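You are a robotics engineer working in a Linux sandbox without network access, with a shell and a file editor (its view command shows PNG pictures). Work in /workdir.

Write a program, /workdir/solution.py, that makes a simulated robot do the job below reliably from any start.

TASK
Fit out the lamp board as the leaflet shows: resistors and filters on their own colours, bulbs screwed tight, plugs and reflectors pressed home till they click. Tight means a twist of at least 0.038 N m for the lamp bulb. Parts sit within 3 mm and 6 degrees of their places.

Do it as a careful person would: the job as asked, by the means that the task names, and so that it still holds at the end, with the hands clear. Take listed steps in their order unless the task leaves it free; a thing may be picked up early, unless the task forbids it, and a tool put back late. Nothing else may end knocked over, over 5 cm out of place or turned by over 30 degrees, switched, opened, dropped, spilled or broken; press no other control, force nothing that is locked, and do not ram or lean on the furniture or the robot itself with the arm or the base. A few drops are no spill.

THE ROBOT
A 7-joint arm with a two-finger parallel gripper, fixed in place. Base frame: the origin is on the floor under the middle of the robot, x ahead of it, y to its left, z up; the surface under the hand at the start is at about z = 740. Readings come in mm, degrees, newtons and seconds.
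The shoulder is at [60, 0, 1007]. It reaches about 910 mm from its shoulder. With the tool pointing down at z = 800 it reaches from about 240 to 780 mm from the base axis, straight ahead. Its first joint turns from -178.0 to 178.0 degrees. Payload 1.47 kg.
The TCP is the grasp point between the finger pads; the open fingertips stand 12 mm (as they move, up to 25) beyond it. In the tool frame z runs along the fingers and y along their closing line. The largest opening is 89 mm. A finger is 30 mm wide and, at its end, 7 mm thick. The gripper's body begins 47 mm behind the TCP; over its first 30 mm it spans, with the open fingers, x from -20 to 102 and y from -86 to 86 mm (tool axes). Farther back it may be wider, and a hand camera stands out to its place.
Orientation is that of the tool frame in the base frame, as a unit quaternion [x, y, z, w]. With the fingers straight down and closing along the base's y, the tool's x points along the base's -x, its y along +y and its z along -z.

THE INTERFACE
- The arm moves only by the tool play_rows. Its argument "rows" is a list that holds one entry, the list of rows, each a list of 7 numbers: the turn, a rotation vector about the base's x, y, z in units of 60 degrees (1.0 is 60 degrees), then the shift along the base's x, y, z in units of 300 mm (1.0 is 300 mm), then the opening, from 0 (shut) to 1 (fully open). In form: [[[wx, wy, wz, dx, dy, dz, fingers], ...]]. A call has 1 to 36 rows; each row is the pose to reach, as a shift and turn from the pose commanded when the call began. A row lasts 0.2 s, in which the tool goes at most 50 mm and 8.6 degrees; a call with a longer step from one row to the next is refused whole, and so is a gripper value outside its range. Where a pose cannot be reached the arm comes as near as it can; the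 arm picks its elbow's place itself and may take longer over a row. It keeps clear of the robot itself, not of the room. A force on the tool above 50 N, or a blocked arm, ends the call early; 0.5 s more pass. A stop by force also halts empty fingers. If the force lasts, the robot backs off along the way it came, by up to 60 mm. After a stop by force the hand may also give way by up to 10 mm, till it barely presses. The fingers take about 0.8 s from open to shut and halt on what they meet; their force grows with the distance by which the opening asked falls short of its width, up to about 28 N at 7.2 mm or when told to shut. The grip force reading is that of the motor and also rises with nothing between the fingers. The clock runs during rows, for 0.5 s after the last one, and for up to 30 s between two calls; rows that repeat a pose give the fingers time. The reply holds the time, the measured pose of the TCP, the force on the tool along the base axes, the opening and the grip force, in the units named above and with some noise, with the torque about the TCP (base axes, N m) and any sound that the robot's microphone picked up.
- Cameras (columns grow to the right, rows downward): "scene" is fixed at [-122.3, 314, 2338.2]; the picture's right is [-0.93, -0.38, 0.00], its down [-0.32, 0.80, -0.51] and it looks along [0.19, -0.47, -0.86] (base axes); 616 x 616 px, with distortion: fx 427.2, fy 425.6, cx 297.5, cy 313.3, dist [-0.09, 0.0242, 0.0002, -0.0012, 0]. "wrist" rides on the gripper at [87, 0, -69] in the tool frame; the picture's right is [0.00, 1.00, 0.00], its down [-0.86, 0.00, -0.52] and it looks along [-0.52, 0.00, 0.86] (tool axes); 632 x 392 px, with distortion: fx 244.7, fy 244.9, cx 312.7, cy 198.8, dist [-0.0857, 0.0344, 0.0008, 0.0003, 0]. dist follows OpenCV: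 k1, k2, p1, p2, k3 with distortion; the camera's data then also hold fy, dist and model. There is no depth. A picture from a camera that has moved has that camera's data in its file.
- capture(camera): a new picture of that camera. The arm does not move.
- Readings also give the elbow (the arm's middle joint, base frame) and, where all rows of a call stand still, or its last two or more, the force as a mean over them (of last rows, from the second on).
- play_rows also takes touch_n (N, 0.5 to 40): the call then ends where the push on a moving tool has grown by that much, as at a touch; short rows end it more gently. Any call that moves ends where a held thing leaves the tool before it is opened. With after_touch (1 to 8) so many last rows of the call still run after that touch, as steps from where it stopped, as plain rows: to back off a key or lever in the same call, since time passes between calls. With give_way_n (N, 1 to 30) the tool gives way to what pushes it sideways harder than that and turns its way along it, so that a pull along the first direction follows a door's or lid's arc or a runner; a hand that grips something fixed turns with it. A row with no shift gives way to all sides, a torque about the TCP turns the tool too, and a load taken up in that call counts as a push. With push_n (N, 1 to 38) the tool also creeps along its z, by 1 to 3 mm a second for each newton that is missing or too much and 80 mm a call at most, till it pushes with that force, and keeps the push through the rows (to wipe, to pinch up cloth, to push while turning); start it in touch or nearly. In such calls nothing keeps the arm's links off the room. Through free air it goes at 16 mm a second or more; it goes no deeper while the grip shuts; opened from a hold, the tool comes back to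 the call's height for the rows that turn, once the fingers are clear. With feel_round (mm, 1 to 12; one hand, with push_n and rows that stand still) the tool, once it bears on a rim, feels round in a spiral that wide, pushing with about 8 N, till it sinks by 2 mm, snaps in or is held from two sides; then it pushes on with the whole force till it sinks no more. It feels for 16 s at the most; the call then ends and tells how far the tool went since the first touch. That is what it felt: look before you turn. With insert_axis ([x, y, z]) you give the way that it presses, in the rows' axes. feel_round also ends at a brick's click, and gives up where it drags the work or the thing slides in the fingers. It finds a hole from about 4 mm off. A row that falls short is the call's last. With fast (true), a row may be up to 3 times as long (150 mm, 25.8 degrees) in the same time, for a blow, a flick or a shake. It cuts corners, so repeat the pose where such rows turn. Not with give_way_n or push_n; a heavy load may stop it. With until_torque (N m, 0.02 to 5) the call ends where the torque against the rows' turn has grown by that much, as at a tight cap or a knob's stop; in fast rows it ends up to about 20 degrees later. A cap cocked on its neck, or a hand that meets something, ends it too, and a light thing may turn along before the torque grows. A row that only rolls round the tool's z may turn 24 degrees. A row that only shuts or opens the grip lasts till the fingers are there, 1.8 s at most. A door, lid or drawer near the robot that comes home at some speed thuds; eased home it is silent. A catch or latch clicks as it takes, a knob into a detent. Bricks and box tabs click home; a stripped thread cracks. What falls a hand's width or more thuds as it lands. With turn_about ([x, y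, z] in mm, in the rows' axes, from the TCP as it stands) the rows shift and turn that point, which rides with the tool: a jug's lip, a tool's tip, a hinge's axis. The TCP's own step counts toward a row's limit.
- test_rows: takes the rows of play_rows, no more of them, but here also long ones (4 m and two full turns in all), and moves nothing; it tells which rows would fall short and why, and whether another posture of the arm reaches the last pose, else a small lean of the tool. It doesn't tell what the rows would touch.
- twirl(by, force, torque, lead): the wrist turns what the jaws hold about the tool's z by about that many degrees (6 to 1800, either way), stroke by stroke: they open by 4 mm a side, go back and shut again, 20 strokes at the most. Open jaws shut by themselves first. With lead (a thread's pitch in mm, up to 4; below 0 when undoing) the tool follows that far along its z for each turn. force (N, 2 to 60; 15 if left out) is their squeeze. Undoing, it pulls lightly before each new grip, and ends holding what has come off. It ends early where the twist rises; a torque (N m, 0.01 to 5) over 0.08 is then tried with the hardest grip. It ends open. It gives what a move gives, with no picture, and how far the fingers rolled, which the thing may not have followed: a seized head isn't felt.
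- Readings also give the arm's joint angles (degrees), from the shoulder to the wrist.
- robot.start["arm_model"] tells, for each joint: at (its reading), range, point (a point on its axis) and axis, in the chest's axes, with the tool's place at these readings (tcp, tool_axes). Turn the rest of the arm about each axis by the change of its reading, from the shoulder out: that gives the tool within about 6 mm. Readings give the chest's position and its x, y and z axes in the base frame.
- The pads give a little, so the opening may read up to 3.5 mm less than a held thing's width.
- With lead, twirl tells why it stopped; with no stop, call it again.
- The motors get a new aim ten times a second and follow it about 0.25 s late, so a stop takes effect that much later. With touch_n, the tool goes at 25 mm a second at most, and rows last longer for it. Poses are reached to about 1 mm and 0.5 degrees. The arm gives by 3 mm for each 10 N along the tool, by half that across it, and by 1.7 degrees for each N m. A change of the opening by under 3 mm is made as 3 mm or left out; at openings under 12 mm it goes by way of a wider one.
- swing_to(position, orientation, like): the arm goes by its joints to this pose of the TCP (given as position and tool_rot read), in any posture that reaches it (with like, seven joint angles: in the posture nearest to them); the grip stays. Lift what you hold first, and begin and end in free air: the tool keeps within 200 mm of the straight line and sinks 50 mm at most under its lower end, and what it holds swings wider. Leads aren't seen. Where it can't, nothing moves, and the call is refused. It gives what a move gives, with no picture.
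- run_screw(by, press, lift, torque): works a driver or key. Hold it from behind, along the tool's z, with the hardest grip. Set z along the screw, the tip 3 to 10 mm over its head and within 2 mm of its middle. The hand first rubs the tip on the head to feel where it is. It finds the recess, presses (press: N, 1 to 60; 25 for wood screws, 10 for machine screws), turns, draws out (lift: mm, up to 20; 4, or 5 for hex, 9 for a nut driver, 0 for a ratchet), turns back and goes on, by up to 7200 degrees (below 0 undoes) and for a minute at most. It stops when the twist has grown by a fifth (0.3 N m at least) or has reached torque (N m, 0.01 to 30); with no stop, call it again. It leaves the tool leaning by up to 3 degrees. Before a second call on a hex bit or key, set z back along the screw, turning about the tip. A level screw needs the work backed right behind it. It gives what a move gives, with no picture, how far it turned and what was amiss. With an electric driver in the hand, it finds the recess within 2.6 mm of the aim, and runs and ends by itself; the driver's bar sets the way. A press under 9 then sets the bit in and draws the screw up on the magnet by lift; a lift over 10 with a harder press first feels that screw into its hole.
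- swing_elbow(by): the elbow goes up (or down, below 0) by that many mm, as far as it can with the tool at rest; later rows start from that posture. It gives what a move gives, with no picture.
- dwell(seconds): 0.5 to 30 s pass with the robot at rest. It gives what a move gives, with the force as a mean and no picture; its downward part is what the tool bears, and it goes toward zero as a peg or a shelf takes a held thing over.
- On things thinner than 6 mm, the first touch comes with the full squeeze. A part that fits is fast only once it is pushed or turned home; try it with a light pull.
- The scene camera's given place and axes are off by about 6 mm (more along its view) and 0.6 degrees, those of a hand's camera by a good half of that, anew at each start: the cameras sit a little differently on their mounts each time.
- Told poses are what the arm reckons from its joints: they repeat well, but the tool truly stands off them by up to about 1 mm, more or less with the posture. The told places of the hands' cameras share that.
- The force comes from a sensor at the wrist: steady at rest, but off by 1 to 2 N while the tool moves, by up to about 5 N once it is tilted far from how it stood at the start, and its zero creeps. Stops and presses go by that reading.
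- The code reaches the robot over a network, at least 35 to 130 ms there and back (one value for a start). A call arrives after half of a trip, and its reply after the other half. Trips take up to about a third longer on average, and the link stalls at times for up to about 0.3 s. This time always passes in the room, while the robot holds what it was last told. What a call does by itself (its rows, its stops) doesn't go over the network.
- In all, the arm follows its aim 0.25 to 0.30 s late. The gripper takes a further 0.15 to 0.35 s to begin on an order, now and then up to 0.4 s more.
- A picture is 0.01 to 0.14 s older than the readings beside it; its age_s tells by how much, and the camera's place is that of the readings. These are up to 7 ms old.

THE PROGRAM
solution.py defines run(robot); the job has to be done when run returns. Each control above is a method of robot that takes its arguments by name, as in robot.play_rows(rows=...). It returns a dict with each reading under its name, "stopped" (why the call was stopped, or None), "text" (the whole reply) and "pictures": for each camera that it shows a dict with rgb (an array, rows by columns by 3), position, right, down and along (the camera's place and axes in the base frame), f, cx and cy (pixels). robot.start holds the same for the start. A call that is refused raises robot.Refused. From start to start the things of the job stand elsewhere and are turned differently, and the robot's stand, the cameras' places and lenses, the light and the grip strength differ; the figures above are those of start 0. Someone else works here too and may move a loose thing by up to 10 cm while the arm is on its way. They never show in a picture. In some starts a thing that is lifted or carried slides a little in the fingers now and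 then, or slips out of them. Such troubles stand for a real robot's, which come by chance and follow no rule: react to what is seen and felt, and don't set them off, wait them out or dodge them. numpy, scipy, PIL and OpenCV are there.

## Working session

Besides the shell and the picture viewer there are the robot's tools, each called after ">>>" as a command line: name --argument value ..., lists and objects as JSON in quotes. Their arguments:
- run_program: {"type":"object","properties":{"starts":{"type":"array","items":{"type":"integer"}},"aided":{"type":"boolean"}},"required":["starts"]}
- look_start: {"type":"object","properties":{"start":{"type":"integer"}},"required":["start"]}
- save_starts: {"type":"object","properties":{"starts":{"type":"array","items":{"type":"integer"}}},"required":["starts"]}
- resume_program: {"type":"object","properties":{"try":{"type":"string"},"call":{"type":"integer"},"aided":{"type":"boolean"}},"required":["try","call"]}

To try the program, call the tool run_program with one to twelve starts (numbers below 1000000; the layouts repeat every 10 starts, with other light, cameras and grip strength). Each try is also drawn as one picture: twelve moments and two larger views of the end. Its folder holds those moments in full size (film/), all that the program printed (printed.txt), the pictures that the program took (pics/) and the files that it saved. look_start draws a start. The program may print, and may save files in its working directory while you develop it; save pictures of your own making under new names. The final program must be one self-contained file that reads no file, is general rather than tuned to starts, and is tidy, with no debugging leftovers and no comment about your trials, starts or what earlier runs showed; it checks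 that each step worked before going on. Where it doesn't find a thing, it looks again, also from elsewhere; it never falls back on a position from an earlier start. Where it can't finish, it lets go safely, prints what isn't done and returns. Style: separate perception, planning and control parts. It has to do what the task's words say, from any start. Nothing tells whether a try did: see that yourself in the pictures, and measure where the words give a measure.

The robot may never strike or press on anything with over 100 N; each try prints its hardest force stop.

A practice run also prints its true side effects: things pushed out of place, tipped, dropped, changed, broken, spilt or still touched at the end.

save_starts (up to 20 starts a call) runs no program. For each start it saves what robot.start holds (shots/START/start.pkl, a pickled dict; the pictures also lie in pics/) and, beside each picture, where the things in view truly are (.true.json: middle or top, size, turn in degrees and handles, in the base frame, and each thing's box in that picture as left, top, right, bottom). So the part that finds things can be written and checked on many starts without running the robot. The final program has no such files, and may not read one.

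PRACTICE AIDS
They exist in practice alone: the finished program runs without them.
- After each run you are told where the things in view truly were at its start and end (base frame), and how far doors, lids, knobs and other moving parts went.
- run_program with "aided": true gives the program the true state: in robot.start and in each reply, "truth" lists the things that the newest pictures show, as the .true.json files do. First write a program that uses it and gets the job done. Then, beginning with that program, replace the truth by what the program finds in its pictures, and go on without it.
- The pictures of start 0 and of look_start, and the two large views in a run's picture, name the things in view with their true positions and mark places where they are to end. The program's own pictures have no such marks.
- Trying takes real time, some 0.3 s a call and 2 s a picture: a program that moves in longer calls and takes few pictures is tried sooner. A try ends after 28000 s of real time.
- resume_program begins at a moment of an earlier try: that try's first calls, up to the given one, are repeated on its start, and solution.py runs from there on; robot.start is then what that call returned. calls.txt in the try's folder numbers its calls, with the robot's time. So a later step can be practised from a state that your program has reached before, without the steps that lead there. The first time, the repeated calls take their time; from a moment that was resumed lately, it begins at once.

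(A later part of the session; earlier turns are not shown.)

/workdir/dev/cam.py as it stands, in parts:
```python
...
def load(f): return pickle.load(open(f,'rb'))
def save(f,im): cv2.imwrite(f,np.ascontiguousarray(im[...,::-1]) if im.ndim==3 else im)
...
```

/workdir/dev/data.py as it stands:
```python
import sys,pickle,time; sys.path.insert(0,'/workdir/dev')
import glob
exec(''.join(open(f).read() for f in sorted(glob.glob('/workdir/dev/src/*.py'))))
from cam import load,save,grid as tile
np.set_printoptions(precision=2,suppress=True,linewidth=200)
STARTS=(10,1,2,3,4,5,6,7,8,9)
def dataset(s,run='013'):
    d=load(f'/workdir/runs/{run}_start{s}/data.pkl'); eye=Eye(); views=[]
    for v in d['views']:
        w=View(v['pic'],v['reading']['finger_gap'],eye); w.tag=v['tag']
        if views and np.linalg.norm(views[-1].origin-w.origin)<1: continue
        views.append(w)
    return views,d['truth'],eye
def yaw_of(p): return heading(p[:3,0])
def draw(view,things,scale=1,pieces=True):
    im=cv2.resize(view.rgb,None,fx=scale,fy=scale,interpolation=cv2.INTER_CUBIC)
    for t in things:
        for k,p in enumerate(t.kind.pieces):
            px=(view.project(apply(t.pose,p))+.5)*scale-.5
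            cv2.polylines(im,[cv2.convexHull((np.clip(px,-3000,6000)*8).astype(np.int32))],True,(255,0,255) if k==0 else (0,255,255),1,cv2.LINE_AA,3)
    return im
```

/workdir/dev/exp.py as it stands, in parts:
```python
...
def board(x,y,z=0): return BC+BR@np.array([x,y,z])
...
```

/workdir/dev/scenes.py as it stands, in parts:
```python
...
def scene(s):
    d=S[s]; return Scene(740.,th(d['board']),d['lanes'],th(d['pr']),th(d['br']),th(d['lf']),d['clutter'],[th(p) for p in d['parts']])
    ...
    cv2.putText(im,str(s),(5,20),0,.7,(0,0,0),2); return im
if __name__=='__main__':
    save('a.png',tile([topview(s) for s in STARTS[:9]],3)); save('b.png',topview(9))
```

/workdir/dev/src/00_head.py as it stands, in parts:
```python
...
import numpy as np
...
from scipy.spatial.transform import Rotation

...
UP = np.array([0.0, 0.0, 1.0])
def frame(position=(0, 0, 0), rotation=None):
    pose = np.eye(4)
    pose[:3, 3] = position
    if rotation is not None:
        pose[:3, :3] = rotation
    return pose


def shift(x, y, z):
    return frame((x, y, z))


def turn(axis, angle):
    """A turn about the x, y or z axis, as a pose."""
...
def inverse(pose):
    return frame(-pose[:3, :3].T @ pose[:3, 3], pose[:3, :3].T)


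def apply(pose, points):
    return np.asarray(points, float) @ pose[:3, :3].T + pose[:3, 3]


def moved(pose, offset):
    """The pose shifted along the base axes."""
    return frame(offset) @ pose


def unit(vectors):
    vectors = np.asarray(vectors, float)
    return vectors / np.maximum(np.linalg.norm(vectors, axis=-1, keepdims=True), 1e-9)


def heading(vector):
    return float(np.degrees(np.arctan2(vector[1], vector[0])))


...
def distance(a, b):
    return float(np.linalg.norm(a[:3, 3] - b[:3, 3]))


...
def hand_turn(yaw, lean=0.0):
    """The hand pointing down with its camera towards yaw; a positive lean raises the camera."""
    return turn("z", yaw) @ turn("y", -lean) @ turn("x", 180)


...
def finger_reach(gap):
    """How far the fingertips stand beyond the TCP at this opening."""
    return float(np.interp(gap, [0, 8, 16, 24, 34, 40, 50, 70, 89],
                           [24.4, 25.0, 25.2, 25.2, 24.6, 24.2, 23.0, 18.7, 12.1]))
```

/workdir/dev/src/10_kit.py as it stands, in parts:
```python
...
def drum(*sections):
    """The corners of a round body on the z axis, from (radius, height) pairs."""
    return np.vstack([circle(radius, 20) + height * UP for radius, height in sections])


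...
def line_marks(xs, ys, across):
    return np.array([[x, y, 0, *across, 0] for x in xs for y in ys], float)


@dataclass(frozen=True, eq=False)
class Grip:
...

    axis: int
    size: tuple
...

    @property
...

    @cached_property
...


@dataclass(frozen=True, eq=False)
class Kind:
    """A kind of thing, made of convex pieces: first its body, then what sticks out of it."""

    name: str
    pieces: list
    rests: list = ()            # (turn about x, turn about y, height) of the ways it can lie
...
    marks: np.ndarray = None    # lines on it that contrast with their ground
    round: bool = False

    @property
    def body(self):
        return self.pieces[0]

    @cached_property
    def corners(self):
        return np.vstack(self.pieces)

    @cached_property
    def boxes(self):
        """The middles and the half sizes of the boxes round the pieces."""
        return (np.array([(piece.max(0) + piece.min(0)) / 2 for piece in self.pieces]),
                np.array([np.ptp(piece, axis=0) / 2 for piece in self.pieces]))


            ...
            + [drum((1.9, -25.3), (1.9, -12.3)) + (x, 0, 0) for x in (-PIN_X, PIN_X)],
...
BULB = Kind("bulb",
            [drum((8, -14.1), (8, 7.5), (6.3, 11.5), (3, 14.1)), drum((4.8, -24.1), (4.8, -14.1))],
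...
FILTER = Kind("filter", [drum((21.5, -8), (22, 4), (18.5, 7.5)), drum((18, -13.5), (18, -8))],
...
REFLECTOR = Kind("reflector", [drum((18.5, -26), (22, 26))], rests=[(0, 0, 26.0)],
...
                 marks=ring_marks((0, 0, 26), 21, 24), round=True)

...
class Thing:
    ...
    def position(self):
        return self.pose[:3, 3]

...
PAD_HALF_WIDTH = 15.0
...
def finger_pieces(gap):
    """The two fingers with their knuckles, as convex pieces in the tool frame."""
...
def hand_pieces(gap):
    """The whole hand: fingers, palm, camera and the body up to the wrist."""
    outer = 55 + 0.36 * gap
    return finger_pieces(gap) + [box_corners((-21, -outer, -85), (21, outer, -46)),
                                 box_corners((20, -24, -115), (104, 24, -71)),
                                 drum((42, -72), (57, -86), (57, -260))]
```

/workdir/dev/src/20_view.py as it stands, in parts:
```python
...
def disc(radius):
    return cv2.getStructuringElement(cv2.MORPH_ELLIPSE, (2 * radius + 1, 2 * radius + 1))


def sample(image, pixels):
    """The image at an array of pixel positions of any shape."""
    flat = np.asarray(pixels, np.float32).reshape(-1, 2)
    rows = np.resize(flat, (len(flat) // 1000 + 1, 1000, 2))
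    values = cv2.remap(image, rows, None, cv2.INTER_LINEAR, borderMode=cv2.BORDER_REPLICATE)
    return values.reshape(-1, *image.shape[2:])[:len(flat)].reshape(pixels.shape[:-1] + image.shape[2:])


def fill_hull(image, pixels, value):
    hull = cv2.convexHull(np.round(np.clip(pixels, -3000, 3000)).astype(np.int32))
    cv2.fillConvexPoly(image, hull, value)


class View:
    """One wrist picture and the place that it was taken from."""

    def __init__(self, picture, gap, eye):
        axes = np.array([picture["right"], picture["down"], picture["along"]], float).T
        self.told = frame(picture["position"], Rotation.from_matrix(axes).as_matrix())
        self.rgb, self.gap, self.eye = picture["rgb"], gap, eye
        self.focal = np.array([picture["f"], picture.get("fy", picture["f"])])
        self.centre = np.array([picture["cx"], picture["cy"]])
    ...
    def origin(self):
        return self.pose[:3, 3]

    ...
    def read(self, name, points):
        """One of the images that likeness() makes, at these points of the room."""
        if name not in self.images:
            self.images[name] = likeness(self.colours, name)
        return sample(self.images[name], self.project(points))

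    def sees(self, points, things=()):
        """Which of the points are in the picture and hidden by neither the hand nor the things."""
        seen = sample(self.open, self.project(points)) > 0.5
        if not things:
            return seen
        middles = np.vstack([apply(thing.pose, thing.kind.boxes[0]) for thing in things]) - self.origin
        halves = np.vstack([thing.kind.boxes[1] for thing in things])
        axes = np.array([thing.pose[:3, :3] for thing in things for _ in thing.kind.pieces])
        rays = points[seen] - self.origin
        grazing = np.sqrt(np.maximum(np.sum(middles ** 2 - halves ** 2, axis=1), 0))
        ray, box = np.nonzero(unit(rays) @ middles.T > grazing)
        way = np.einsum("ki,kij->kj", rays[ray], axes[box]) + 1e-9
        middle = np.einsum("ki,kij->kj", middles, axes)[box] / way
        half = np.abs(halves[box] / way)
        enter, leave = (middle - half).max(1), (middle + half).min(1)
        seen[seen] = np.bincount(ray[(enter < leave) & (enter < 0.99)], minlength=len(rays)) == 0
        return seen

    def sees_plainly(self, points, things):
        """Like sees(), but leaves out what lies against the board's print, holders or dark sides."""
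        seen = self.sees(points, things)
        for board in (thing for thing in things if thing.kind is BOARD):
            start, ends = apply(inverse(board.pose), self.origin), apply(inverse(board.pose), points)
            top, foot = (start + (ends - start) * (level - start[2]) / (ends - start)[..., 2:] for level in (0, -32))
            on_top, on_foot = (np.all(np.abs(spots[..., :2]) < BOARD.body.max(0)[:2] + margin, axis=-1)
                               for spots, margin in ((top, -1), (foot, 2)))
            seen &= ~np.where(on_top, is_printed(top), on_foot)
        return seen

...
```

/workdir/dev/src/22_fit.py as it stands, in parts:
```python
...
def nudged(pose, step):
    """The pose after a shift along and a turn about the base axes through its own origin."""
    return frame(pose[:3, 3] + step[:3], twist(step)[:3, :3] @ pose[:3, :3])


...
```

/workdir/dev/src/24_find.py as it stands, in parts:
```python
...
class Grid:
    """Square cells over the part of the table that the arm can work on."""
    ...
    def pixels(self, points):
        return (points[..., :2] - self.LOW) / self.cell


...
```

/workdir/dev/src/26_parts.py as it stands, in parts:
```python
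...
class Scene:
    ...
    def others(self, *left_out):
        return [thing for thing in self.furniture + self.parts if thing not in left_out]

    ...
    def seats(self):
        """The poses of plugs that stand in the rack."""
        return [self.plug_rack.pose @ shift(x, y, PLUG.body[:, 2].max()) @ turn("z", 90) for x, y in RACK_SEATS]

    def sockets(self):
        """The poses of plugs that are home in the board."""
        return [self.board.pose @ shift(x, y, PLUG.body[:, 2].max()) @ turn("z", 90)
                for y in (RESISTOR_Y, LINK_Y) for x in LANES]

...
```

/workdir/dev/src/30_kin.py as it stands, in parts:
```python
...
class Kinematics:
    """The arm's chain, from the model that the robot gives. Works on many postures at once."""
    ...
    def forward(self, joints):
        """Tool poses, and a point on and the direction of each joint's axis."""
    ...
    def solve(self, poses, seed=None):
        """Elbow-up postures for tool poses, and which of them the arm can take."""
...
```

```bash
cd /workdir/dev; python - <<'E'
import re
p='src/00_head.py'; s=open(p).read()
s=s.replace("from scipy.spatial.transform import Rotation","from scipy.spatial import ConvexHull\nfrom scipy.spatial.transform import Rotation")
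open(p,'w').write(s)
p='src/10_kit.py'; s=open(p).read()
s=s.replace('''@dataclass(frozen=True, eq=False)
class Kind:''','''@dataclass(frozen=True, eq=False)
class Grip:
    """A way to hold a part: the box in it whose two faces across an axis the pads bear on."""

    axis: int
    size: tuple
    height: float = 0.0         # of the box's middle on the part's z
    cost: float = 0.0

    @property
    def width(self):
        return self.size[self.axis]

    @cached_property
    def patch(self):
        """Points on the box's middle section."""
        spans = [[0] if axis == self.axis else np.linspace(-0.5, 0.5, 7) * size
                 for axis, size in enumerate(self.size)]
        return np.array(list(itertools.product(*spans))) + self.height * UP


@dataclass(frozen=True, eq=False)
class Kind:''')
s=s.replace('''    marks: np.ndarray = None    # lines''','''    grips: list = ()
    marks: np.ndarray = None    # lines''')
s=s.replace('''rests=[(90, 0, 8.0), (0, 0, 12.3), (0, 90, 17.0)])''','''rests=[(90, 0, 8.0), (0, 0, 12.3), (0, 90, 17.0)],
            grips=[Grip(0, (34, 13, 21)), Grip(1, (30, 16, 21)), Grip(2, (24, 6, 37.6), -6.5, cost=1.5)])''')
s=s.replace('''rests=[(90, 0, 8.0), (0, 0, 14.1)], round=True)''','''rests=[(90, 0, 8.0), (0, 0, 14.1)], round=True,
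            grips=[Grip(0, (16, 5, 21), -3.3), Grip(2, (7, 7, 38.2), -5.0, cost=1.5)])''')
s=s.replace('''rests=[(0, 0, 13.5), (180, 0, 7.5), (90, 0, 22.0)], round=True)''','''rests=[(0, 0, 13.5), (180, 0, 7.5), (90, 0, 22.0)], round=True,
              grips=[Grip(0, (44, 12, 12), -2.0)])''')
s=s.replace('''rests=[(0, 0, 26.0)],
''','''rests=[(0, 0, 26.0)],
                 grips=[Grip(0, (44, 12, 22), 15.0)],
''')
open(p,'w').write(s)
E
cat > src/32_relief.py <<'E'


# ======================================================================================
# Planning: room for the hand
# ======================================================================================

def skin(piece, spacing):
    """Points along the edges, and across the faces, of a convex piece."""
    edges = {tuple(sorted(edge)) for face in ConvexHull(piece).simplices
             for edge in itertools.combinations(face, 2)}
    points = np.vstack([piece] + [np.linspace(piece[a], piece[b], int(np.linalg.norm(piece[a] - piece[b]) / spacing) + 2)
                                  for a, b in edges])
    return points[np.unique(np.round(points / spacing), axis=0, return_index=True)[1]]


@lru_cache(maxsize=None)
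def hand_skin(gap):
    """The pads, the rest of the fingers and the hand's body as points, each with its margin."""
    pieces = hand_pieces(gap)
    return [(np.vstack([skin(piece, spacing) for piece in group]), margin)
            for group, spacing, margin in ((pieces[:2], 3.0, 0), (pieces[2:6], 7.0, 2), (pieces[6:], 16.0, 7))]


class Relief:
    """A height map of the table. What is clear of it can also go straight up and down there."""

    GRID = Grid(1.0)
    AMPLE = 6               # more room than this counts for no more
    WIDEST = 20

    def __init__(self, scene, *left_out):
        self.table = scene.table
        clutter = scene.clutter & (MAP.points(0)[..., 0] > 300)
        depth = MAP.cell * cv2.distanceTransform(clutter.astype(np.uint8), cv2.DIST_L2, 3)
        heights = np.where(clutter, scene.table + 75 + 2 * np.minimum(depth, 60), 0).astype(np.float32)
        heights = cv2.resize(heights, self.GRID.shape[::-1], interpolation=cv2.INTER_NEAREST)
        self.unknown = cv2.dilate(heights, disc(8)) > 0
        pieces = [apply(thing.pose, piece) for thing in scene.others(*left_out) + [scene.leaflet]
                  for piece in thing.kind.pieces]
        things = np.zeros_like(heights)
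        for piece in sorted(pieces, key=lambda corners: corners[:, 2].max()):
            fill_hull(things, self.GRID.pixels(piece), float(piece[:, 2].max()))
        self.layers = [np.maximum(heights, things)]
        for room in range(self.WIDEST):
            self.layers.append(cv2.dilate(self.layers[-1], np.ones((3, 3)) if room % 3 == 1 else disc(1)) + 0.7)

    def locate(self, poses, points):
        """The cells under the points at each of the poses, and the points' heights."""
        placed = poses[:, :3, :3].astype(np.float32) @ points.T.astype(np.float32)
        placed += (poses[:, :3, 3] - (*self.GRID.LOW - 0.5, 0)).astype(np.float32)[..., None]
        rows, columns = (np.clip(placed[:, 1 - k].astype(np.int32), 0, self.GRID.shape[k] - 1) for k in (0, 1))
        return rows * self.GRID.shape[1] + columns, placed[:, 2]

    def lift(self, poses, points, room):
        """How far each pose has to rise for the points to have that much room."""
        cells, heights = self.locate(poses, points)
        return (np.maximum(self.layers[room].take(cells), self.table + room) - heights).max(1)

    def room(self, poses, skins):
        """The room round skins at each of the poses, up to AMPLE; -1 where they collide."""
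        room = np.full(len(poses), self.AMPLE)
        for points, margin in skins:
            free = np.flatnonzero(room >= 0)
            cells, heights = self.locate(poses[free], points)
            room[free[heights.min(1, initial=np.inf) < self.table + 1 + margin]] = -1
            for level in range(self.AMPLE, -1, -1):
                tight = np.flatnonzero(room[free] == level)
                room[free[tight]] -= np.any(self.layers[level + margin].take(cells[tight]) > heights[tight], axis=1)
        return room

    def overhangs(self, poses, gap):
        """At which poses the hand is over clutter, whose height is only a guess."""
        return self.unknown.take(self.locate(poses, hand_skin(gap)[-1][0])[0]).any(1)

    def clears_arm(self, joint_points):
        """For each posture, whether the forearm and the wrist stand clear."""
        spots = np.linspace(joint_points[:, 3], joint_points[:, 5], 5, axis=1)
        poses = np.tile(np.eye(4), (spots.size // 3, 1, 1))
        poses[:, :3, 3] = spots.reshape(-1, 3)
        underside = drum((0, -66), (35, -56), (62, -25))
        return (self.lift(poses, underside, 8).reshape(len(spots), -1) < 0).all(1)
E
cat > src/34_plan.py <<'E'


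# ======================================================================================
# Planning: grasps, pushes, viewpoints and paths
# ======================================================================================

CRAMPED = np.array([7.0, 3.5, 1.8, 0.9, 0.4, 0.15, 0.0, np.inf])     # the cost of 0, 1, ... mm of room, and of none


@dataclass
class Stance:
    """A pose of the tool, the arm's posture there, and how far the fingers are to be open."""

    pose: np.ndarray
    joints: np.ndarray
    gap: float = 0.0


@dataclass
class Transfer:
    """How a part is taken up and put down."""

    grip: Grip
    pick: Stance
    put: Stance
    goal: np.ndarray
    cost: float


def closing_ways(part):
    """The grips of a part with the level directions (yaws of the hand) in which they can be taken.

    Each comes with the part's pose; a round part is first spun so that its x lies along the way.
    """
    poses = [part.pose]
    if part.kind.round and abs(part.pose[2, 2]) > 0.97:
        poses = [part.pose @ turn("z", spin) for spin in range(0, 180, 15)]
    elif part.kind.round:
        poses = [part.pose @ turn("z", heading(part.pose[2, :2]) + 90)]
    return [(grip, pose, heading(pose[:3, grip.axis]) + side) for pose in poses for grip in part.kind.grips
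            for side in (-90, 90) if abs(pose[2, grip.axis]) < 0.25]


class Planner:
    def __init__(self, kinematics, scene):
        self.kinematics, self.scene = kinematics, scene

    def postures(self, poses, relief):
        """Postures for tool poses, and what each costs: more near the joints' ends."""
        joints, reached = self.kinematics.solve(poses)
        reached &= relief.clears_arm(self.kinematics.forward(joints)[1])
        slack = np.minimum(joints - self.kinematics.low, self.kinematics.high - joints).min(1)
        return joints, np.where(reached, np.clip(1 - slack / 15, 0, 1), np.inf)

    @staticmethod
    def openings(poses, width, relief):
        """The best opening of the fingers round a width at each pose, and what the pose costs."""
        room = np.minimum(relief.room(poses, hand_skin(width)), 0)
        gaps, free = np.full(len(poses), width + 4.0), np.flatnonzero(room == 0)
        for play in (2, 3, 4, 6):
            wider = np.minimum(relief.room(poses[free], hand_skin(width + 2 * play)), play)
            room[free[wider < 0]] -= play == 2
            better = wider > room[free]
            room[free[better]], gaps[free[better]] = wider[better], width + 2 * play
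            free = free[wider == play]
        costs, free = CRAMPED[room], room >= 0
        costs[free] += 2.0 * relief.overhangs(poses[free], width)
        return gaps, costs

    def grasps(self, part, relief):
        """For each grip, direction and lean, the best tool poses round a part, with gaps and costs."""
        found = []
        for grip, pose, yaw in closing_ways(part):
            patch, reach = apply(pose, grip.patch), finger_reach(grip.width)
            leans = range(-45, 71, 5) if abs(pose[2, 2]) < 0.97 or not part.kind.round else range(-40, 61, 20)
            poses, costs, leans = [], [], np.array(leans)
            for lean in leans:
                hand = frame(patch.mean(0)) @ hand_turn(yaw, lean)
                tips = np.array(list(itertools.product(np.arange(-13.5, 14, 1.5), np.arange(-3, 14.1, 1.0))))
                x, z = (apply(inverse(hand), patch)[:, 0::2] - tips[:, None]).T
                cover = (np.clip(PAD_HALF_WIDTH - np.abs(x), 0, 1.5) * np.clip(-z, 0, 1.5)).mean(0) / 2.25
                tools = hand @ np.array([shift(x, 0, z - reach) for x, z in tips])
                lowest = tools[:, 2, 3] + reach * hand[2, 2] - PAD_HALF_WIDTH * abs(hand[2, 0])
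                usable = (cover > 0.3) & (lowest > self.scene.table + 1.4)
                cost = 4 * (1 - cover) + 0.03 * np.abs(tips[:, 0]) + 0.02 * np.abs(tips[:, 1] - 6)
                poses.append(tools[usable])
                costs.append(cost[usable] + grip.cost + (lean / 60) ** 2)
            found.append((grip, pose, poses, costs))
        return found
E
```

```text
(no output)
```

```bash
cd /workdir/dev; python - <<'E'
p='src/20_view.py'; s=open(p).read()
a=s.index('        if not things:\n            return seen'); b=s.index('    def sees_plainly')
s=s[:a]+'''        if things:
            seen[seen] = in_sight(self.origin, points[seen], things)
        return seen

'''+s[b:]
s=s.replace('''class View:''','''def in_sight(origin, points, things):
    """Which of the points no thing hides from an eye at the origin."""
    middles = np.vstack([apply(thing.pose, thing.kind.boxes[0]) for thing in things]) - origin
    halves = np.vstack([thing.kind.boxes[1] for thing in things])
    axes = np.array([thing.pose[:3, :3] for thing in things for _ in thing.kind.pieces])
    rays = points - origin
    grazing = np.sqrt(np.maximum(np.sum(middles ** 2 - halves ** 2, axis=1), 0))
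    ray, box = np.nonzero(unit(rays) @ middles.T > grazing)
    way = np.einsum("ki,kij->kj", rays[ray], axes[box]) + 1e-9
    middle = np.einsum("ki,kij->kj", middles, axes)[box] / way
    half = np.abs(halves[box] / way)
    enter, leave = (middle - half).max(1), (middle + half).min(1)
    return np.bincount(ray[(enter < leave) & (enter < 0.99)], minlength=len(rays)) == 0


class View:''')
open(p,'w').write(s)
E
cat > src/34_plan.py <<'E'


# ======================================================================================
# Planning: grasps, pushes, viewpoints and paths
# ======================================================================================

# The cost of 0, 1, ... mm of room round the fingers; the last entry is that of a collision.
CRAMPED = np.array([7.0, 3.5, 1.8, 0.9, 0.4, 0.15, 0.0, np.inf])
MOST_LEAN = 68.0


@dataclass
class Stance:
    """A pose of the tool, the arm's posture there, and how far the fingers are to be open."""

    pose: np.ndarray
    joints: np.ndarray
    gap: float = 0.0


@dataclass
class Transfer:
    """How a part is taken up and put down."""

    grip: Grip
    pick: Stance
    put: Stance
    goal: np.ndarray        # the part's pose at the end
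    cost: float

    @property
    def hold(self):
        """The part's pose in the tool frame."""
        return inverse(self.put.pose) @ self.goal


def lean_of(poses):
    return np.degrees(np.arccos(np.clip(-poses[..., 2, 2], -1, 1)))


def spins(kind, pose):
    """The poses that differ from this one only by a turn that does not show on the part."""
    step = 15 if kind.round and abs(pose[2, 2]) > 0.97 else 180
    if kind.round and step == 180:
        pose = pose @ turn("z", heading(pose[2, :2]) + 90)
    return [pose @ turn("z", spin) for spin in range(0, 360, step)]


def levelled(pose, axis):
    """The pose turned by the least that makes one of its axes level."""
    direction = pose[:3, axis]
    return nudged(pose, np.r_[0, 0, 0, np.degrees(np.arcsin(direction[2])) * unit(np.cross(UP, direction))])


def grasps(part, grip, table):
    """Tool poses whose pads close level on a grip, the part's poses in them, and their costs."""
    tools, holds, costs = [], [], []
    reach = finger_reach(grip.width)
    leans = range(-40, 61, 20) if part.kind.round and part.tilt < 10 else range(-45, 66, 5)
    ahead, depth = np.array(list(itertools.product(range(-21, 22, 3), (3.5, 6.4, 10.0, 14.0, 18.0)))).T
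    for pose, side in itertools.product(spins(part.kind, part.pose)[:12 if part.kind.round else 1], (-90, 90)):
        if abs(pose[2, grip.axis]) > 0.25:
            continue
        pose = levelled(pose, grip.axis)
        patch, yaw = apply(pose, grip.patch), heading(pose[:3, grip.axis]) + side
        for lean in leans:
            hand = hand_turn(yaw, lean)
            tips = (patch.mean(0) + ahead[:, None] * turn("z", yaw)[:3, 0]
                    + (PAD_HALF_WIDTH * abs(hand[2, 0]) - depth)[:, None] * UP)
            x, _, z = ((patch - tips[:, None]) @ hand[:3, :3]).T
            cover = np.mean(np.clip((PAD_HALF_WIDTH - np.abs(x)) / 2, 0, 1) * np.clip(-z / 2, 0, 1), axis=0)
            cost = 4 * (1 - cover) + 0.04 * np.abs(x.mean(0)) + 0.02 * np.abs(z.mean(0) + 9) + (lean / 60) ** 2
            for k in np.flatnonzero((cover > 0.25) & (patch[:, 2].mean() - depth > table + 1.4)):
                tools.append(moved(hand, tips[k] - reach * hand[:3, 2]))
                holds.append(pose)
                costs.append(cost[k] + grip.cost)
    tools = np.reshape(tools, (-1, 4, 4))
    return tools, np.linalg.inv(tools) @ np.reshape(holds, (-1, 4, 4)), np.array(costs)


class Planner:
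    def __init__(self, kinematics, scene):
        self.kinematics, self.scene = kinematics, scene

    def postures(self, poses, relief, costs):
        """Postures for tool poses. Adds to the costs: a little near the joints' ends, all beyond them."""
        joints, open_ = np.zeros((len(poses), 7)), np.flatnonzero(np.isfinite(costs))
        if len(open_):
            joints[open_], reached = self.kinematics.solve(poses[open_])
            reached &= relief.clears_arm(self.kinematics.forward(joints[open_])[1])
            slack = np.minimum(joints - self.kinematics.low, self.kinematics.high - joints)[open_].min(1)
            costs[open_] += np.where(reached, np.clip(1 - slack / 15, 0, 1), np.inf)
        return joints

    def stances(self, poses, width, relief):
        """For tool poses round a width: the postures, the best openings of the fingers, and the costs."""
        room, gaps = np.full(len(poses), -1), np.zeros(len(poses))
        free = np.flatnonzero(relief.room(poses, hand_skin(width)) >= 0)
        for play in (2, 3, 4, 6):
            wider = np.minimum(relief.room(poses[free], hand_skin(width + 2 * play)), play)
            better = wider > room[free]
            room[free[better]], gaps[free[better]] = wider[better], width + 2 * play
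            free = free[wider == play]
        costs = CRAMPED[room]
        costs[room >= 0] += 2.0 * relief.overhangs(poses[room >= 0], width)
        return self.postures(poses, relief, costs), gaps, costs

    def transfer(self, part, goals, dearest=np.inf):
        """The cheapest way to bring a part to one of the goals, given as (pose, cost), or None."""
        relief, best = Relief(self.scene, part), None
        ends, end_costs = map(np.array, zip(*((spun, cost) for pose, cost in goals for spun in spins(part.kind, pose))))
        for grip in part.kind.grips:
            tools, holds, costs = grasps(part, grip, self.scene.table)
            joints, gaps, pick_costs = self.stances(tools, grip.width, relief)
            costs = costs + pick_costs
            order = np.argsort(costs)
            for chunk in np.split(order, range(40, len(order), 40)):
                puts = ends[None] @ np.linalg.inv(holds[chunk])[:, None]
                totals = costs[chunk, None] + end_costs + (lean_of(puts) / 60) ** 2
                picks, targets = np.nonzero((totals < dearest) & (lean_of(puts) < MOST_LEAN)
                                            & (np.abs(puts[..., 2, 1]) < 0.05))
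                if not len(picks):
                    continue
                put_joints, put_gaps, put_costs = self.stances(puts[picks, targets], grip.width, relief)
                totals = totals[picks, targets] + put_costs + np.abs(put_joints - joints[chunk[picks]]).max(1) / 300
                k = totals.argmin()
                if totals[k] < dearest:
                    pick, dearest = chunk[picks[k]], totals[k]
                    best = Transfer(grip, Stance(tools[pick], joints[pick], gaps[pick]),
                                    Stance(puts[picks[k], targets[k]], put_joints[k], put_gaps[k]),
                                    ends[targets[k]], totals[k])
        return best

    def lay_bys(self, part):
        """Goals on the bare table before the kit, where the hand has room to lean far over."""
        relief, goals = Relief(self.scene, part), []
        rests = [(turn("x", 90), 0.0)] if part.kind in (PLUG, BULB, REFLECTOR) else []
        rests.append((frame(rotation=part.pose[:3, :3]), 3.0))
        for x, y, side in itertools.product((345, 385), (-180, -60, 60, 180), (-1, 1)):
            spot = shift(x, y, self.scene.table) @ turn("z", self.kinematics.azimuth((x, y)) + side * 100)
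            lane = line_marks(range(-260, 61, 10), range(-50, 51, 10), (1, 0))[:, :3] + 15 * UP
            crowded = relief.lift(spot[None], lane, 6)[0] > 0
            if relief.lift(spot[None], lane[lane[:, 0] > -50], 6)[0] > 0:
                continue
            for rest, cost in rests:
                rest = turn("z", 180 - heading(rest[:3, 2])) @ rest
                height = -apply(rest, part.kind.corners)[:, 2].min()
                goals.append((spot @ shift(0, 0, height) @ rest,
                              cost + 2.0 * crowded + distance(spot, part.pose) / 500))
        return goals

    def push(self, part):
        """The stances from and to which shut fingers push a part into the open, or None."""
        relief, floor = Relief(self.scene, part), self.scene.floor(part.position)
        floor[2] = min(floor[2], max(apply(part.pose, part.kind.corners)[:, 2].min(), self.scene.table))
        openness = cv2.distanceTransform((relief.layers[0] < floor[2] + 4).astype(np.uint8), cv2.DIST_L2, 5)
        lengths, tries = np.arange(0, 101, 5.0), []
        for way, spin, lean in itertools.product(range(0, 360, 10), range(0, 360, 90), (-20, 0, 20)):
            direction, hand = turn("z", way)[:3, 0], hand_turn(way + spin, lean)
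            around = sample(openness, Relief.GRID.pixels(floor + lengths[:, None] * direction))
            steps = np.cumprod(around >= min(7.0, around[0] - 1)).sum()
            pads = apply(hand, np.vstack(finger_pieces(0)[:2]))
            behind = ((floor - apply(part.pose, part.kind.corners)) @ direction).max() + 4
            start = moved(hand, floor - (behind + (pads @ direction).max()) * direction + (3 - pads[:, 2].min()) * UP)
            poses = np.array([moved(start, length * direction) for length in np.r_[0, lengths[:steps] + 4]])
            costs = CRAMPED[np.minimum.accumulate(relief.room(poses, hand_skin(0)))][1:]
            costs = costs - 0.25 * np.minimum(around[:steps], 45) + 0.02 * lengths[:steps] + (lean / 40) ** 2
            costs[:3] = np.inf
            tries.append((start, poses[1 + costs.argmin()], costs.min()))
        starts, ends, costs = map(np.array, zip(*tries))
        first, last = self.postures(starts, relief, costs), self.postures(ends, relief, costs)
        k = np.argmin(costs + 100 * (np.abs(first - last).max(1) > 90))
        return (Stance(starts[k], first[k]), Stance(ends[k], last[k])) if np.isfinite(costs[k]) else None

    def viewpoints(self, spots, others, joints, reach, count=2):
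        """Stances from which the camera sees the spots well, from different sides."""
        relief, middle, tries = Relief(self.scene), spots.mean(0), []
        azimuth = self.kinematics.azimuth(middle)
        for tilt, side in [(0, 0)] + list(itertools.product((18, 32), range(0, 360, 45))):
            way = (turn("z", azimuth + side) @ turn("y", tilt))[:3, 2]
            hidden = 1 - in_sight(middle + reach * way, spots, others).mean()
            for yaw, lean in itertools.product(range(-150, 151, 30), (-10, 5, 20, 35)):
                camera = moved(hand_turn(azimuth + yaw, lean) @ frame(rotation=CAMERA_MOUNT[:3, :3]), middle + reach * way)
                right, down, along = -way @ camera[:3, :3]
                if abs(right) < 0.45 * along and -0.45 * along < down < 0.05 * along:
                    cost = 4 * hidden + (tilt / 35) ** 2 + np.hypot(right, down + 0.15)
                    tries.append((camera @ inverse(CAMERA_MOUNT), way, cost))
        poses, ways, costs = map(np.array, zip(*tries))
        costs[relief.lift(poses, whole_skin(89), 15) > 0] = np.inf
        costs += 2.0 * relief.overhangs(poses, 89)
        postures, chosen = self.postures(poses, relief, costs), []
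        while len(chosen) < count and np.isfinite(costs).any():
            k = np.argmin(costs + np.abs(postures - joints).max(1) / 120)
            chosen.append(Stance(poses[k], postures[k]))
            joints = postures[k]
            costs += 4 * np.clip(1 - np.degrees(np.arccos(np.clip(ways @ ways[k], -1, 1))) / 36, 0, 1)
            costs[k] = np.inf
        return chosen

    def path(self, start, end, relief, points, least_height):
        """Tool poses that take these points of the hand up from one stance, across, and down to another."""
        count = int(max(distance(start.pose, end.pose) / 15, np.abs(end.joints - start.joints).max() / 3)) + 1
        shares = np.linspace(0, 1, count + 1)[:, None]
        postures = start.joints + shares * (end.joints - start.joints)
        line = start.pose[:3, 3] + shares * (end.pose[:3, 3] - start.pose[:3, 3])
        inwards = np.sin(np.pi * shares) * unit(((480, 0, 0) - line.mean(0)) * (1, 1, 0))
        tries = []
        for bend in (0, 60, 130):
            poses = self.kinematics.forward(postures)[0]
            poses[:, :3, 3] = line + bend * inwards
            poses[0], poses[-1] = start.pose, end.pose
            lowest = relief.locate(poses, points)[1].min(1)
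            heights = poses[:, 2, 3] + np.maximum(relief.lift(poses, points, 14) + 6, least_height - lowest).clip(0)
            apart = np.abs(np.arange(count + 1) - np.arange(count + 1)[:, None])
            poses[:, 2, 3] = (heights - 8 * np.maximum(apart - 1, 0)).max(1)
            missed = ~self.kinematics.solve(poses, postures)[1]
            tries.append((200 * missed.mean() + 100 * relief.overhangs(poses, 50).mean()
                          + poses[:, 2, 3].max() + 0.5 * bend, poses))
        return list(min(tries, key=lambda attempt: attempt[0])[1]) + [end.pose]
E
python - <<'E'
p='/workdir/dev/src/32_relief.py'; s=open(p).read()
s=s.replace('''class Relief:''','''def whole_skin(gap):
    return np.vstack([points for points, _ in hand_skin(gap)])


class Relief:''')
open(p,'w').write(s)
E
cat > q1.py <<'E'
from scenes import *
K=Kinematics(pickle.load(open('/workdir/shots/1/start.pkl','rb')))
def slean(T): return np.degrees(np.arcsin(T[2,0]))
def desc(t): return 'None' if t is None else f"c{t.cost:.1f} ax{t.grip.axis} L{slean(t.pick.pose):.0f}>{slean(t.put.pose):.0f} p{(t.pick.gap-t.grip.width)/2:.0f}/{(t.put.gap-t.grip.width)/2:.0f}"
def finals(sc,p):
    b=sc.board.pose
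    if p.kind is BULB: return [(b@shift(0,LAMP_Y,31),0)]
    if p.kind is REFLECTOR: return [(b@shift(0,LAMP_Y,26),0)]
    if p.kind is FILTER: return [(b@shift(0,LAMP_Y,59),0)]
    return [(s,0) for s in sc.seats() if all(distance(s,o.pose)>20 for o in sc.parts)] if p.tilt>5 else [(sc.sockets()[1],0)]
if __name__=='__main__':
  print([len(a) for a,_ in hand_skin(30)])
  for s in (list(map(int,sys.argv[1:])) or STARTS):
    sc=scene(s); pl=Planner(K,sc); print('==',s)
    for p in list(sc.parts):
        t0=time.time(); d=pl.transfer(p,finals(sc,p)); t1=time.time(); txt=''
        if p.tilt>5:
            l=pl.transfer(p,pl.lay_bys(p)); txt=' | lay '+desc(l)
            if l:
                q=p.at(l.goal); sc.parts[sc.parts.index(p)]=q; txt+=f' at{q.position[:2].round()} t{q.tilt:.0f} then '+desc(pl.transfer(q,finals(sc,q))); sc.parts[sc.parts.index(q)]=p
        if p.tilt>5 or d is None or d.cost>2.5: print(f'{p.colour[:3]}{p.kind.name[:4]} {p.position[:2].round()} t{p.tilt:.0f} direct {desc(d)}{txt} {t1-t0:.1f}/{time.time()-t1:.1f}s')
E
export OMP_NUM_THREADS=1 OPENBLAS_NUM_THREADS=1; timeout 500 python q1.py 10 1
```

```text
[290, 264, 432]
== 10
redplug [ 715. -402.] t90 direct None | lay None 0.2/0.1s
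greplug [ 713. -362.] t90 direct None | lay None 0.1/0.1s
bluplug [ 489. -397.] t90 direct None | lay c3.8 ax0 L0>0 p4/6 at[ 345. -180.] t90 then c5.2 ax0 L-25>65 p6/6 0.1/0.5s
blaplug [ 486. -298.] t90 direct None | lay c3.2 ax2 L-5>-5 p6/6 at[ 345. -180.] t90 then c5.2 ax0 L-25>65 p6/6 0.1/0.6s
whibulb [569.  40.] t90 direct None | lay None 0.1/0.1s
whibulb [539. 321.] t90 direct c4.9 ax0 L50>-40 p6/6 | lay c1.1 ax0 L5>5 p6/6 at[385. 180.] t90 then c4.2 ax0 L-35>55 p6/6 0.5/1.1s
whibulb [489. 244.] t90 direct None | lay c6.3 ax0 L0>0 p2/6 at[385. 180.] t90 then c4.2 ax0 L-35>55 p6/6 0.1/0.8s
== 1
redplug [ 716. -324.] t90 direct None | lay None 0.1/0.1s
greplug [ 736. -381.] t90 direct None | lay c3.5 ax0 L20>20 p6/6 at[ 385. -180.] t90 then c5.2 ax0 L-25>65 p6/6 0.2/0.7s
bluplug [ 530. -409.] t90 direct None | lay c3.5 ax2 L-5>-5 p6/6 at[ 385. -180.] t90 then c5.2 ax0 L-25>65 p6/6 0.1/0.7s
blaplug [ 621. -404.] t90 direct None | lay c4.7 ax0 L-10>-10 p4/6 at[ 385. -180.] t90 then c5.2 ax0 L-25>65 p6/6 0.1/0.5s
blaplug [ 484. -229.] t90 direct None | lay c4.7 ax2 L0>-0 p3/6 at[ 385. -180.] t90 then c5.2 ax0 L-25>65 p6/6 0.1/0.7s
blaplug [ 483. -279.] t90 direct None | lay c3.9 ax2 L-10>-10 p4/6 at[345. -60.] t90 then c5.3 ax0 L-25>65 p6/6 0.1/0.7s
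whibulb [582.  93.] t90 direct None | lay c4.8 ax2 L0>0 p2/6 at[385. 180.] t90 then c4.2 ax0 L-35>55 p6/6 0.1/0.9s
whibulb [501. 361.] t90 direct c4.2 ax0 L45>-45 p6/6 | lay c1.2 ax0 L-5>-5 p6/6 at[385. 180.] t90 then c4.2 ax0 L-35>55 p6/6 0.5/1.1s
whibulb [625. 373.] t90 direct c8.8 ax0 L30>-60 p3/2 | lay c1.5 ax0 L-5>-5 p6/6 at[385. 180.] t90 then c4.2 ax0 L-35>55 p6/6 0.4/1.2s
```

```bash
cd /workdir/dev; cat > q2.py <<'E'
from q1 import *
def local(s,sc,c,extra=(),k=4,half=70):
    g=Grid(2.0); m=S[s]['mos']; px=g.pixels(np.array(c))
    M=np.array([[0,-2*k,0],[-2*k,0,0]],float); M[:,2]=half*k-M[:,:2]@px
    im=cv2.warpAffine(m,M,(2*half*k,2*half*k),flags=cv2.INTER_CUBIC)
    def hull(p,col): cv2.polylines(im,[cv2.convexHull(np.round(g.pixels(p)@M[:,:2].T+M[:,2]).astype(np.int32))],True,col,1)
    for t in sc.furniture+sc.parts:
        for p in t.kind.pieces: hull(apply(t.pose,p),(255,0,255))
    for p in extra: hull(p,(0,255,255))
    return im
def why(sc,p):
    pl=Planner(K,sc); r=Relief(sc,p)
    for g in p.kind.grips:
        T,H,c=grasps(p,g,740.)
        if not len(T): continue
        ok=K.solve(T)[1]; sk=hand_skin(g.width+4)
        print('   ax',g.axis,len(T),'ik',ok.sum(),'leans',np.unique(np.round(lean_of(T[ok])))[:2],[int(((r.room(T,[x])>=0)&ok).sum()) for x in sk],((r.room(T,sk)>=0)&ok).sum())
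if __name__=='__main__':
  ims=[]
  for s in STARTS:
    sc=scene(s); pl=Planner(K,sc)
    for p in sc.parts:
        if p.tilt>5 and (t:=pl.transfer(p,pl.lay_bys(p))) is None:
            print(s,p,p.position.round()); why(sc,p); t0=time.time(); u=pl.push(p)
            ex=[apply(st.pose,f) for st in u for f in finger_pieces(0)[:2]] if u else []
            ims.append(local(s,sc,p.position,ex,k=2,half=80)); cv2.putText(ims[-1],str(s),(5,20),0,.7,(0,0,0),2)
  save('a.png',tile(ims,5))
E
export OMP_NUM_THREADS=1 OPENBLAS_NUM_THREADS=1; timeout 550 python q2.py
```

```text
10 red plug [ 715. -402.  748.]
   ax 0 694 ik 111 leans [30. 35.] [0, 0, 79] 0
   ax 2 608 ik 164 leans [10. 15.] [1, 110, 117] 1
10 green plug [ 713. -362.  748.]
   ax 0 694 ik 225 leans [10. 15.] [0, 0, 197] 0
   ax 2 608 ik 220 leans [ 5. 10.] [0, 136, 183] 0
10 white bulb [569.  40. 748.]
   ax 0 1208 ik 1010 leans [0. 5.] [0, 188, 944] 0
   ax 2 1132 ik 1132 leans [0. 5.] [0, 306, 856] 0
1 red plug [ 716. -324.  748.]
   ax 0 694 ik 0 leans [] [0, 0, 0] 0
   ax 2 608 ik 87 leans [0. 5.] [0, 20, 87] 0
2 white bulb [792. 344. 748.]
   ax 0 1208 ik 0 leans [] [0, 0, 0] 0
   ax 2 1132 ik 234 leans [25. 30.] [226, 0, 0] 0
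3 white bulb [782. 245. 748.]
   ax 0 1208 ik 372 leans [10. 15.] [364, 0, 0] 0
   ax 2 1132 ik 310 leans [15. 20.] [250, 0, 0] 0
5 white bulb [774. 159. 748.]
   ax 0 1208 ik 512 leans [ 5. 10.] [500, 0, 0] 0
   ax 2 1132 ik 530 leans [0. 5.] [348, 48, 0] 0
7 white bulb [790. 196. 748.]
   ax 0 1208 ik 340 leans [10. 15.] [338, 26, 0] 0
   ax 2 1132 ik 398 leans [10. 15.] [386, 0, 0] 0
8 white bulb [533.  87. 748.]
   ax 0 1208 ik 1192 leans [0. 5.] [0, 34, 1032] 0
   ax 2 1132 ik 1132 leans [0. 5.] [0, 8, 1014] 0
9 black plug [ 537. -149.  752.]
   ax 0 1194 ik 1194 leans [0. 5.] [0, 544, 876] 0
   ax 1 1218 ik 494 leans [0. 5.] [0, 6, 446] 0
9 white bulb [764. 344. 748.]
   ax 0 1208 ik 228 leans [15. 20.] [140, 48, 0] 0
   ax 2 1132 ik 0 leans [] [0, 0, 0] 0
```

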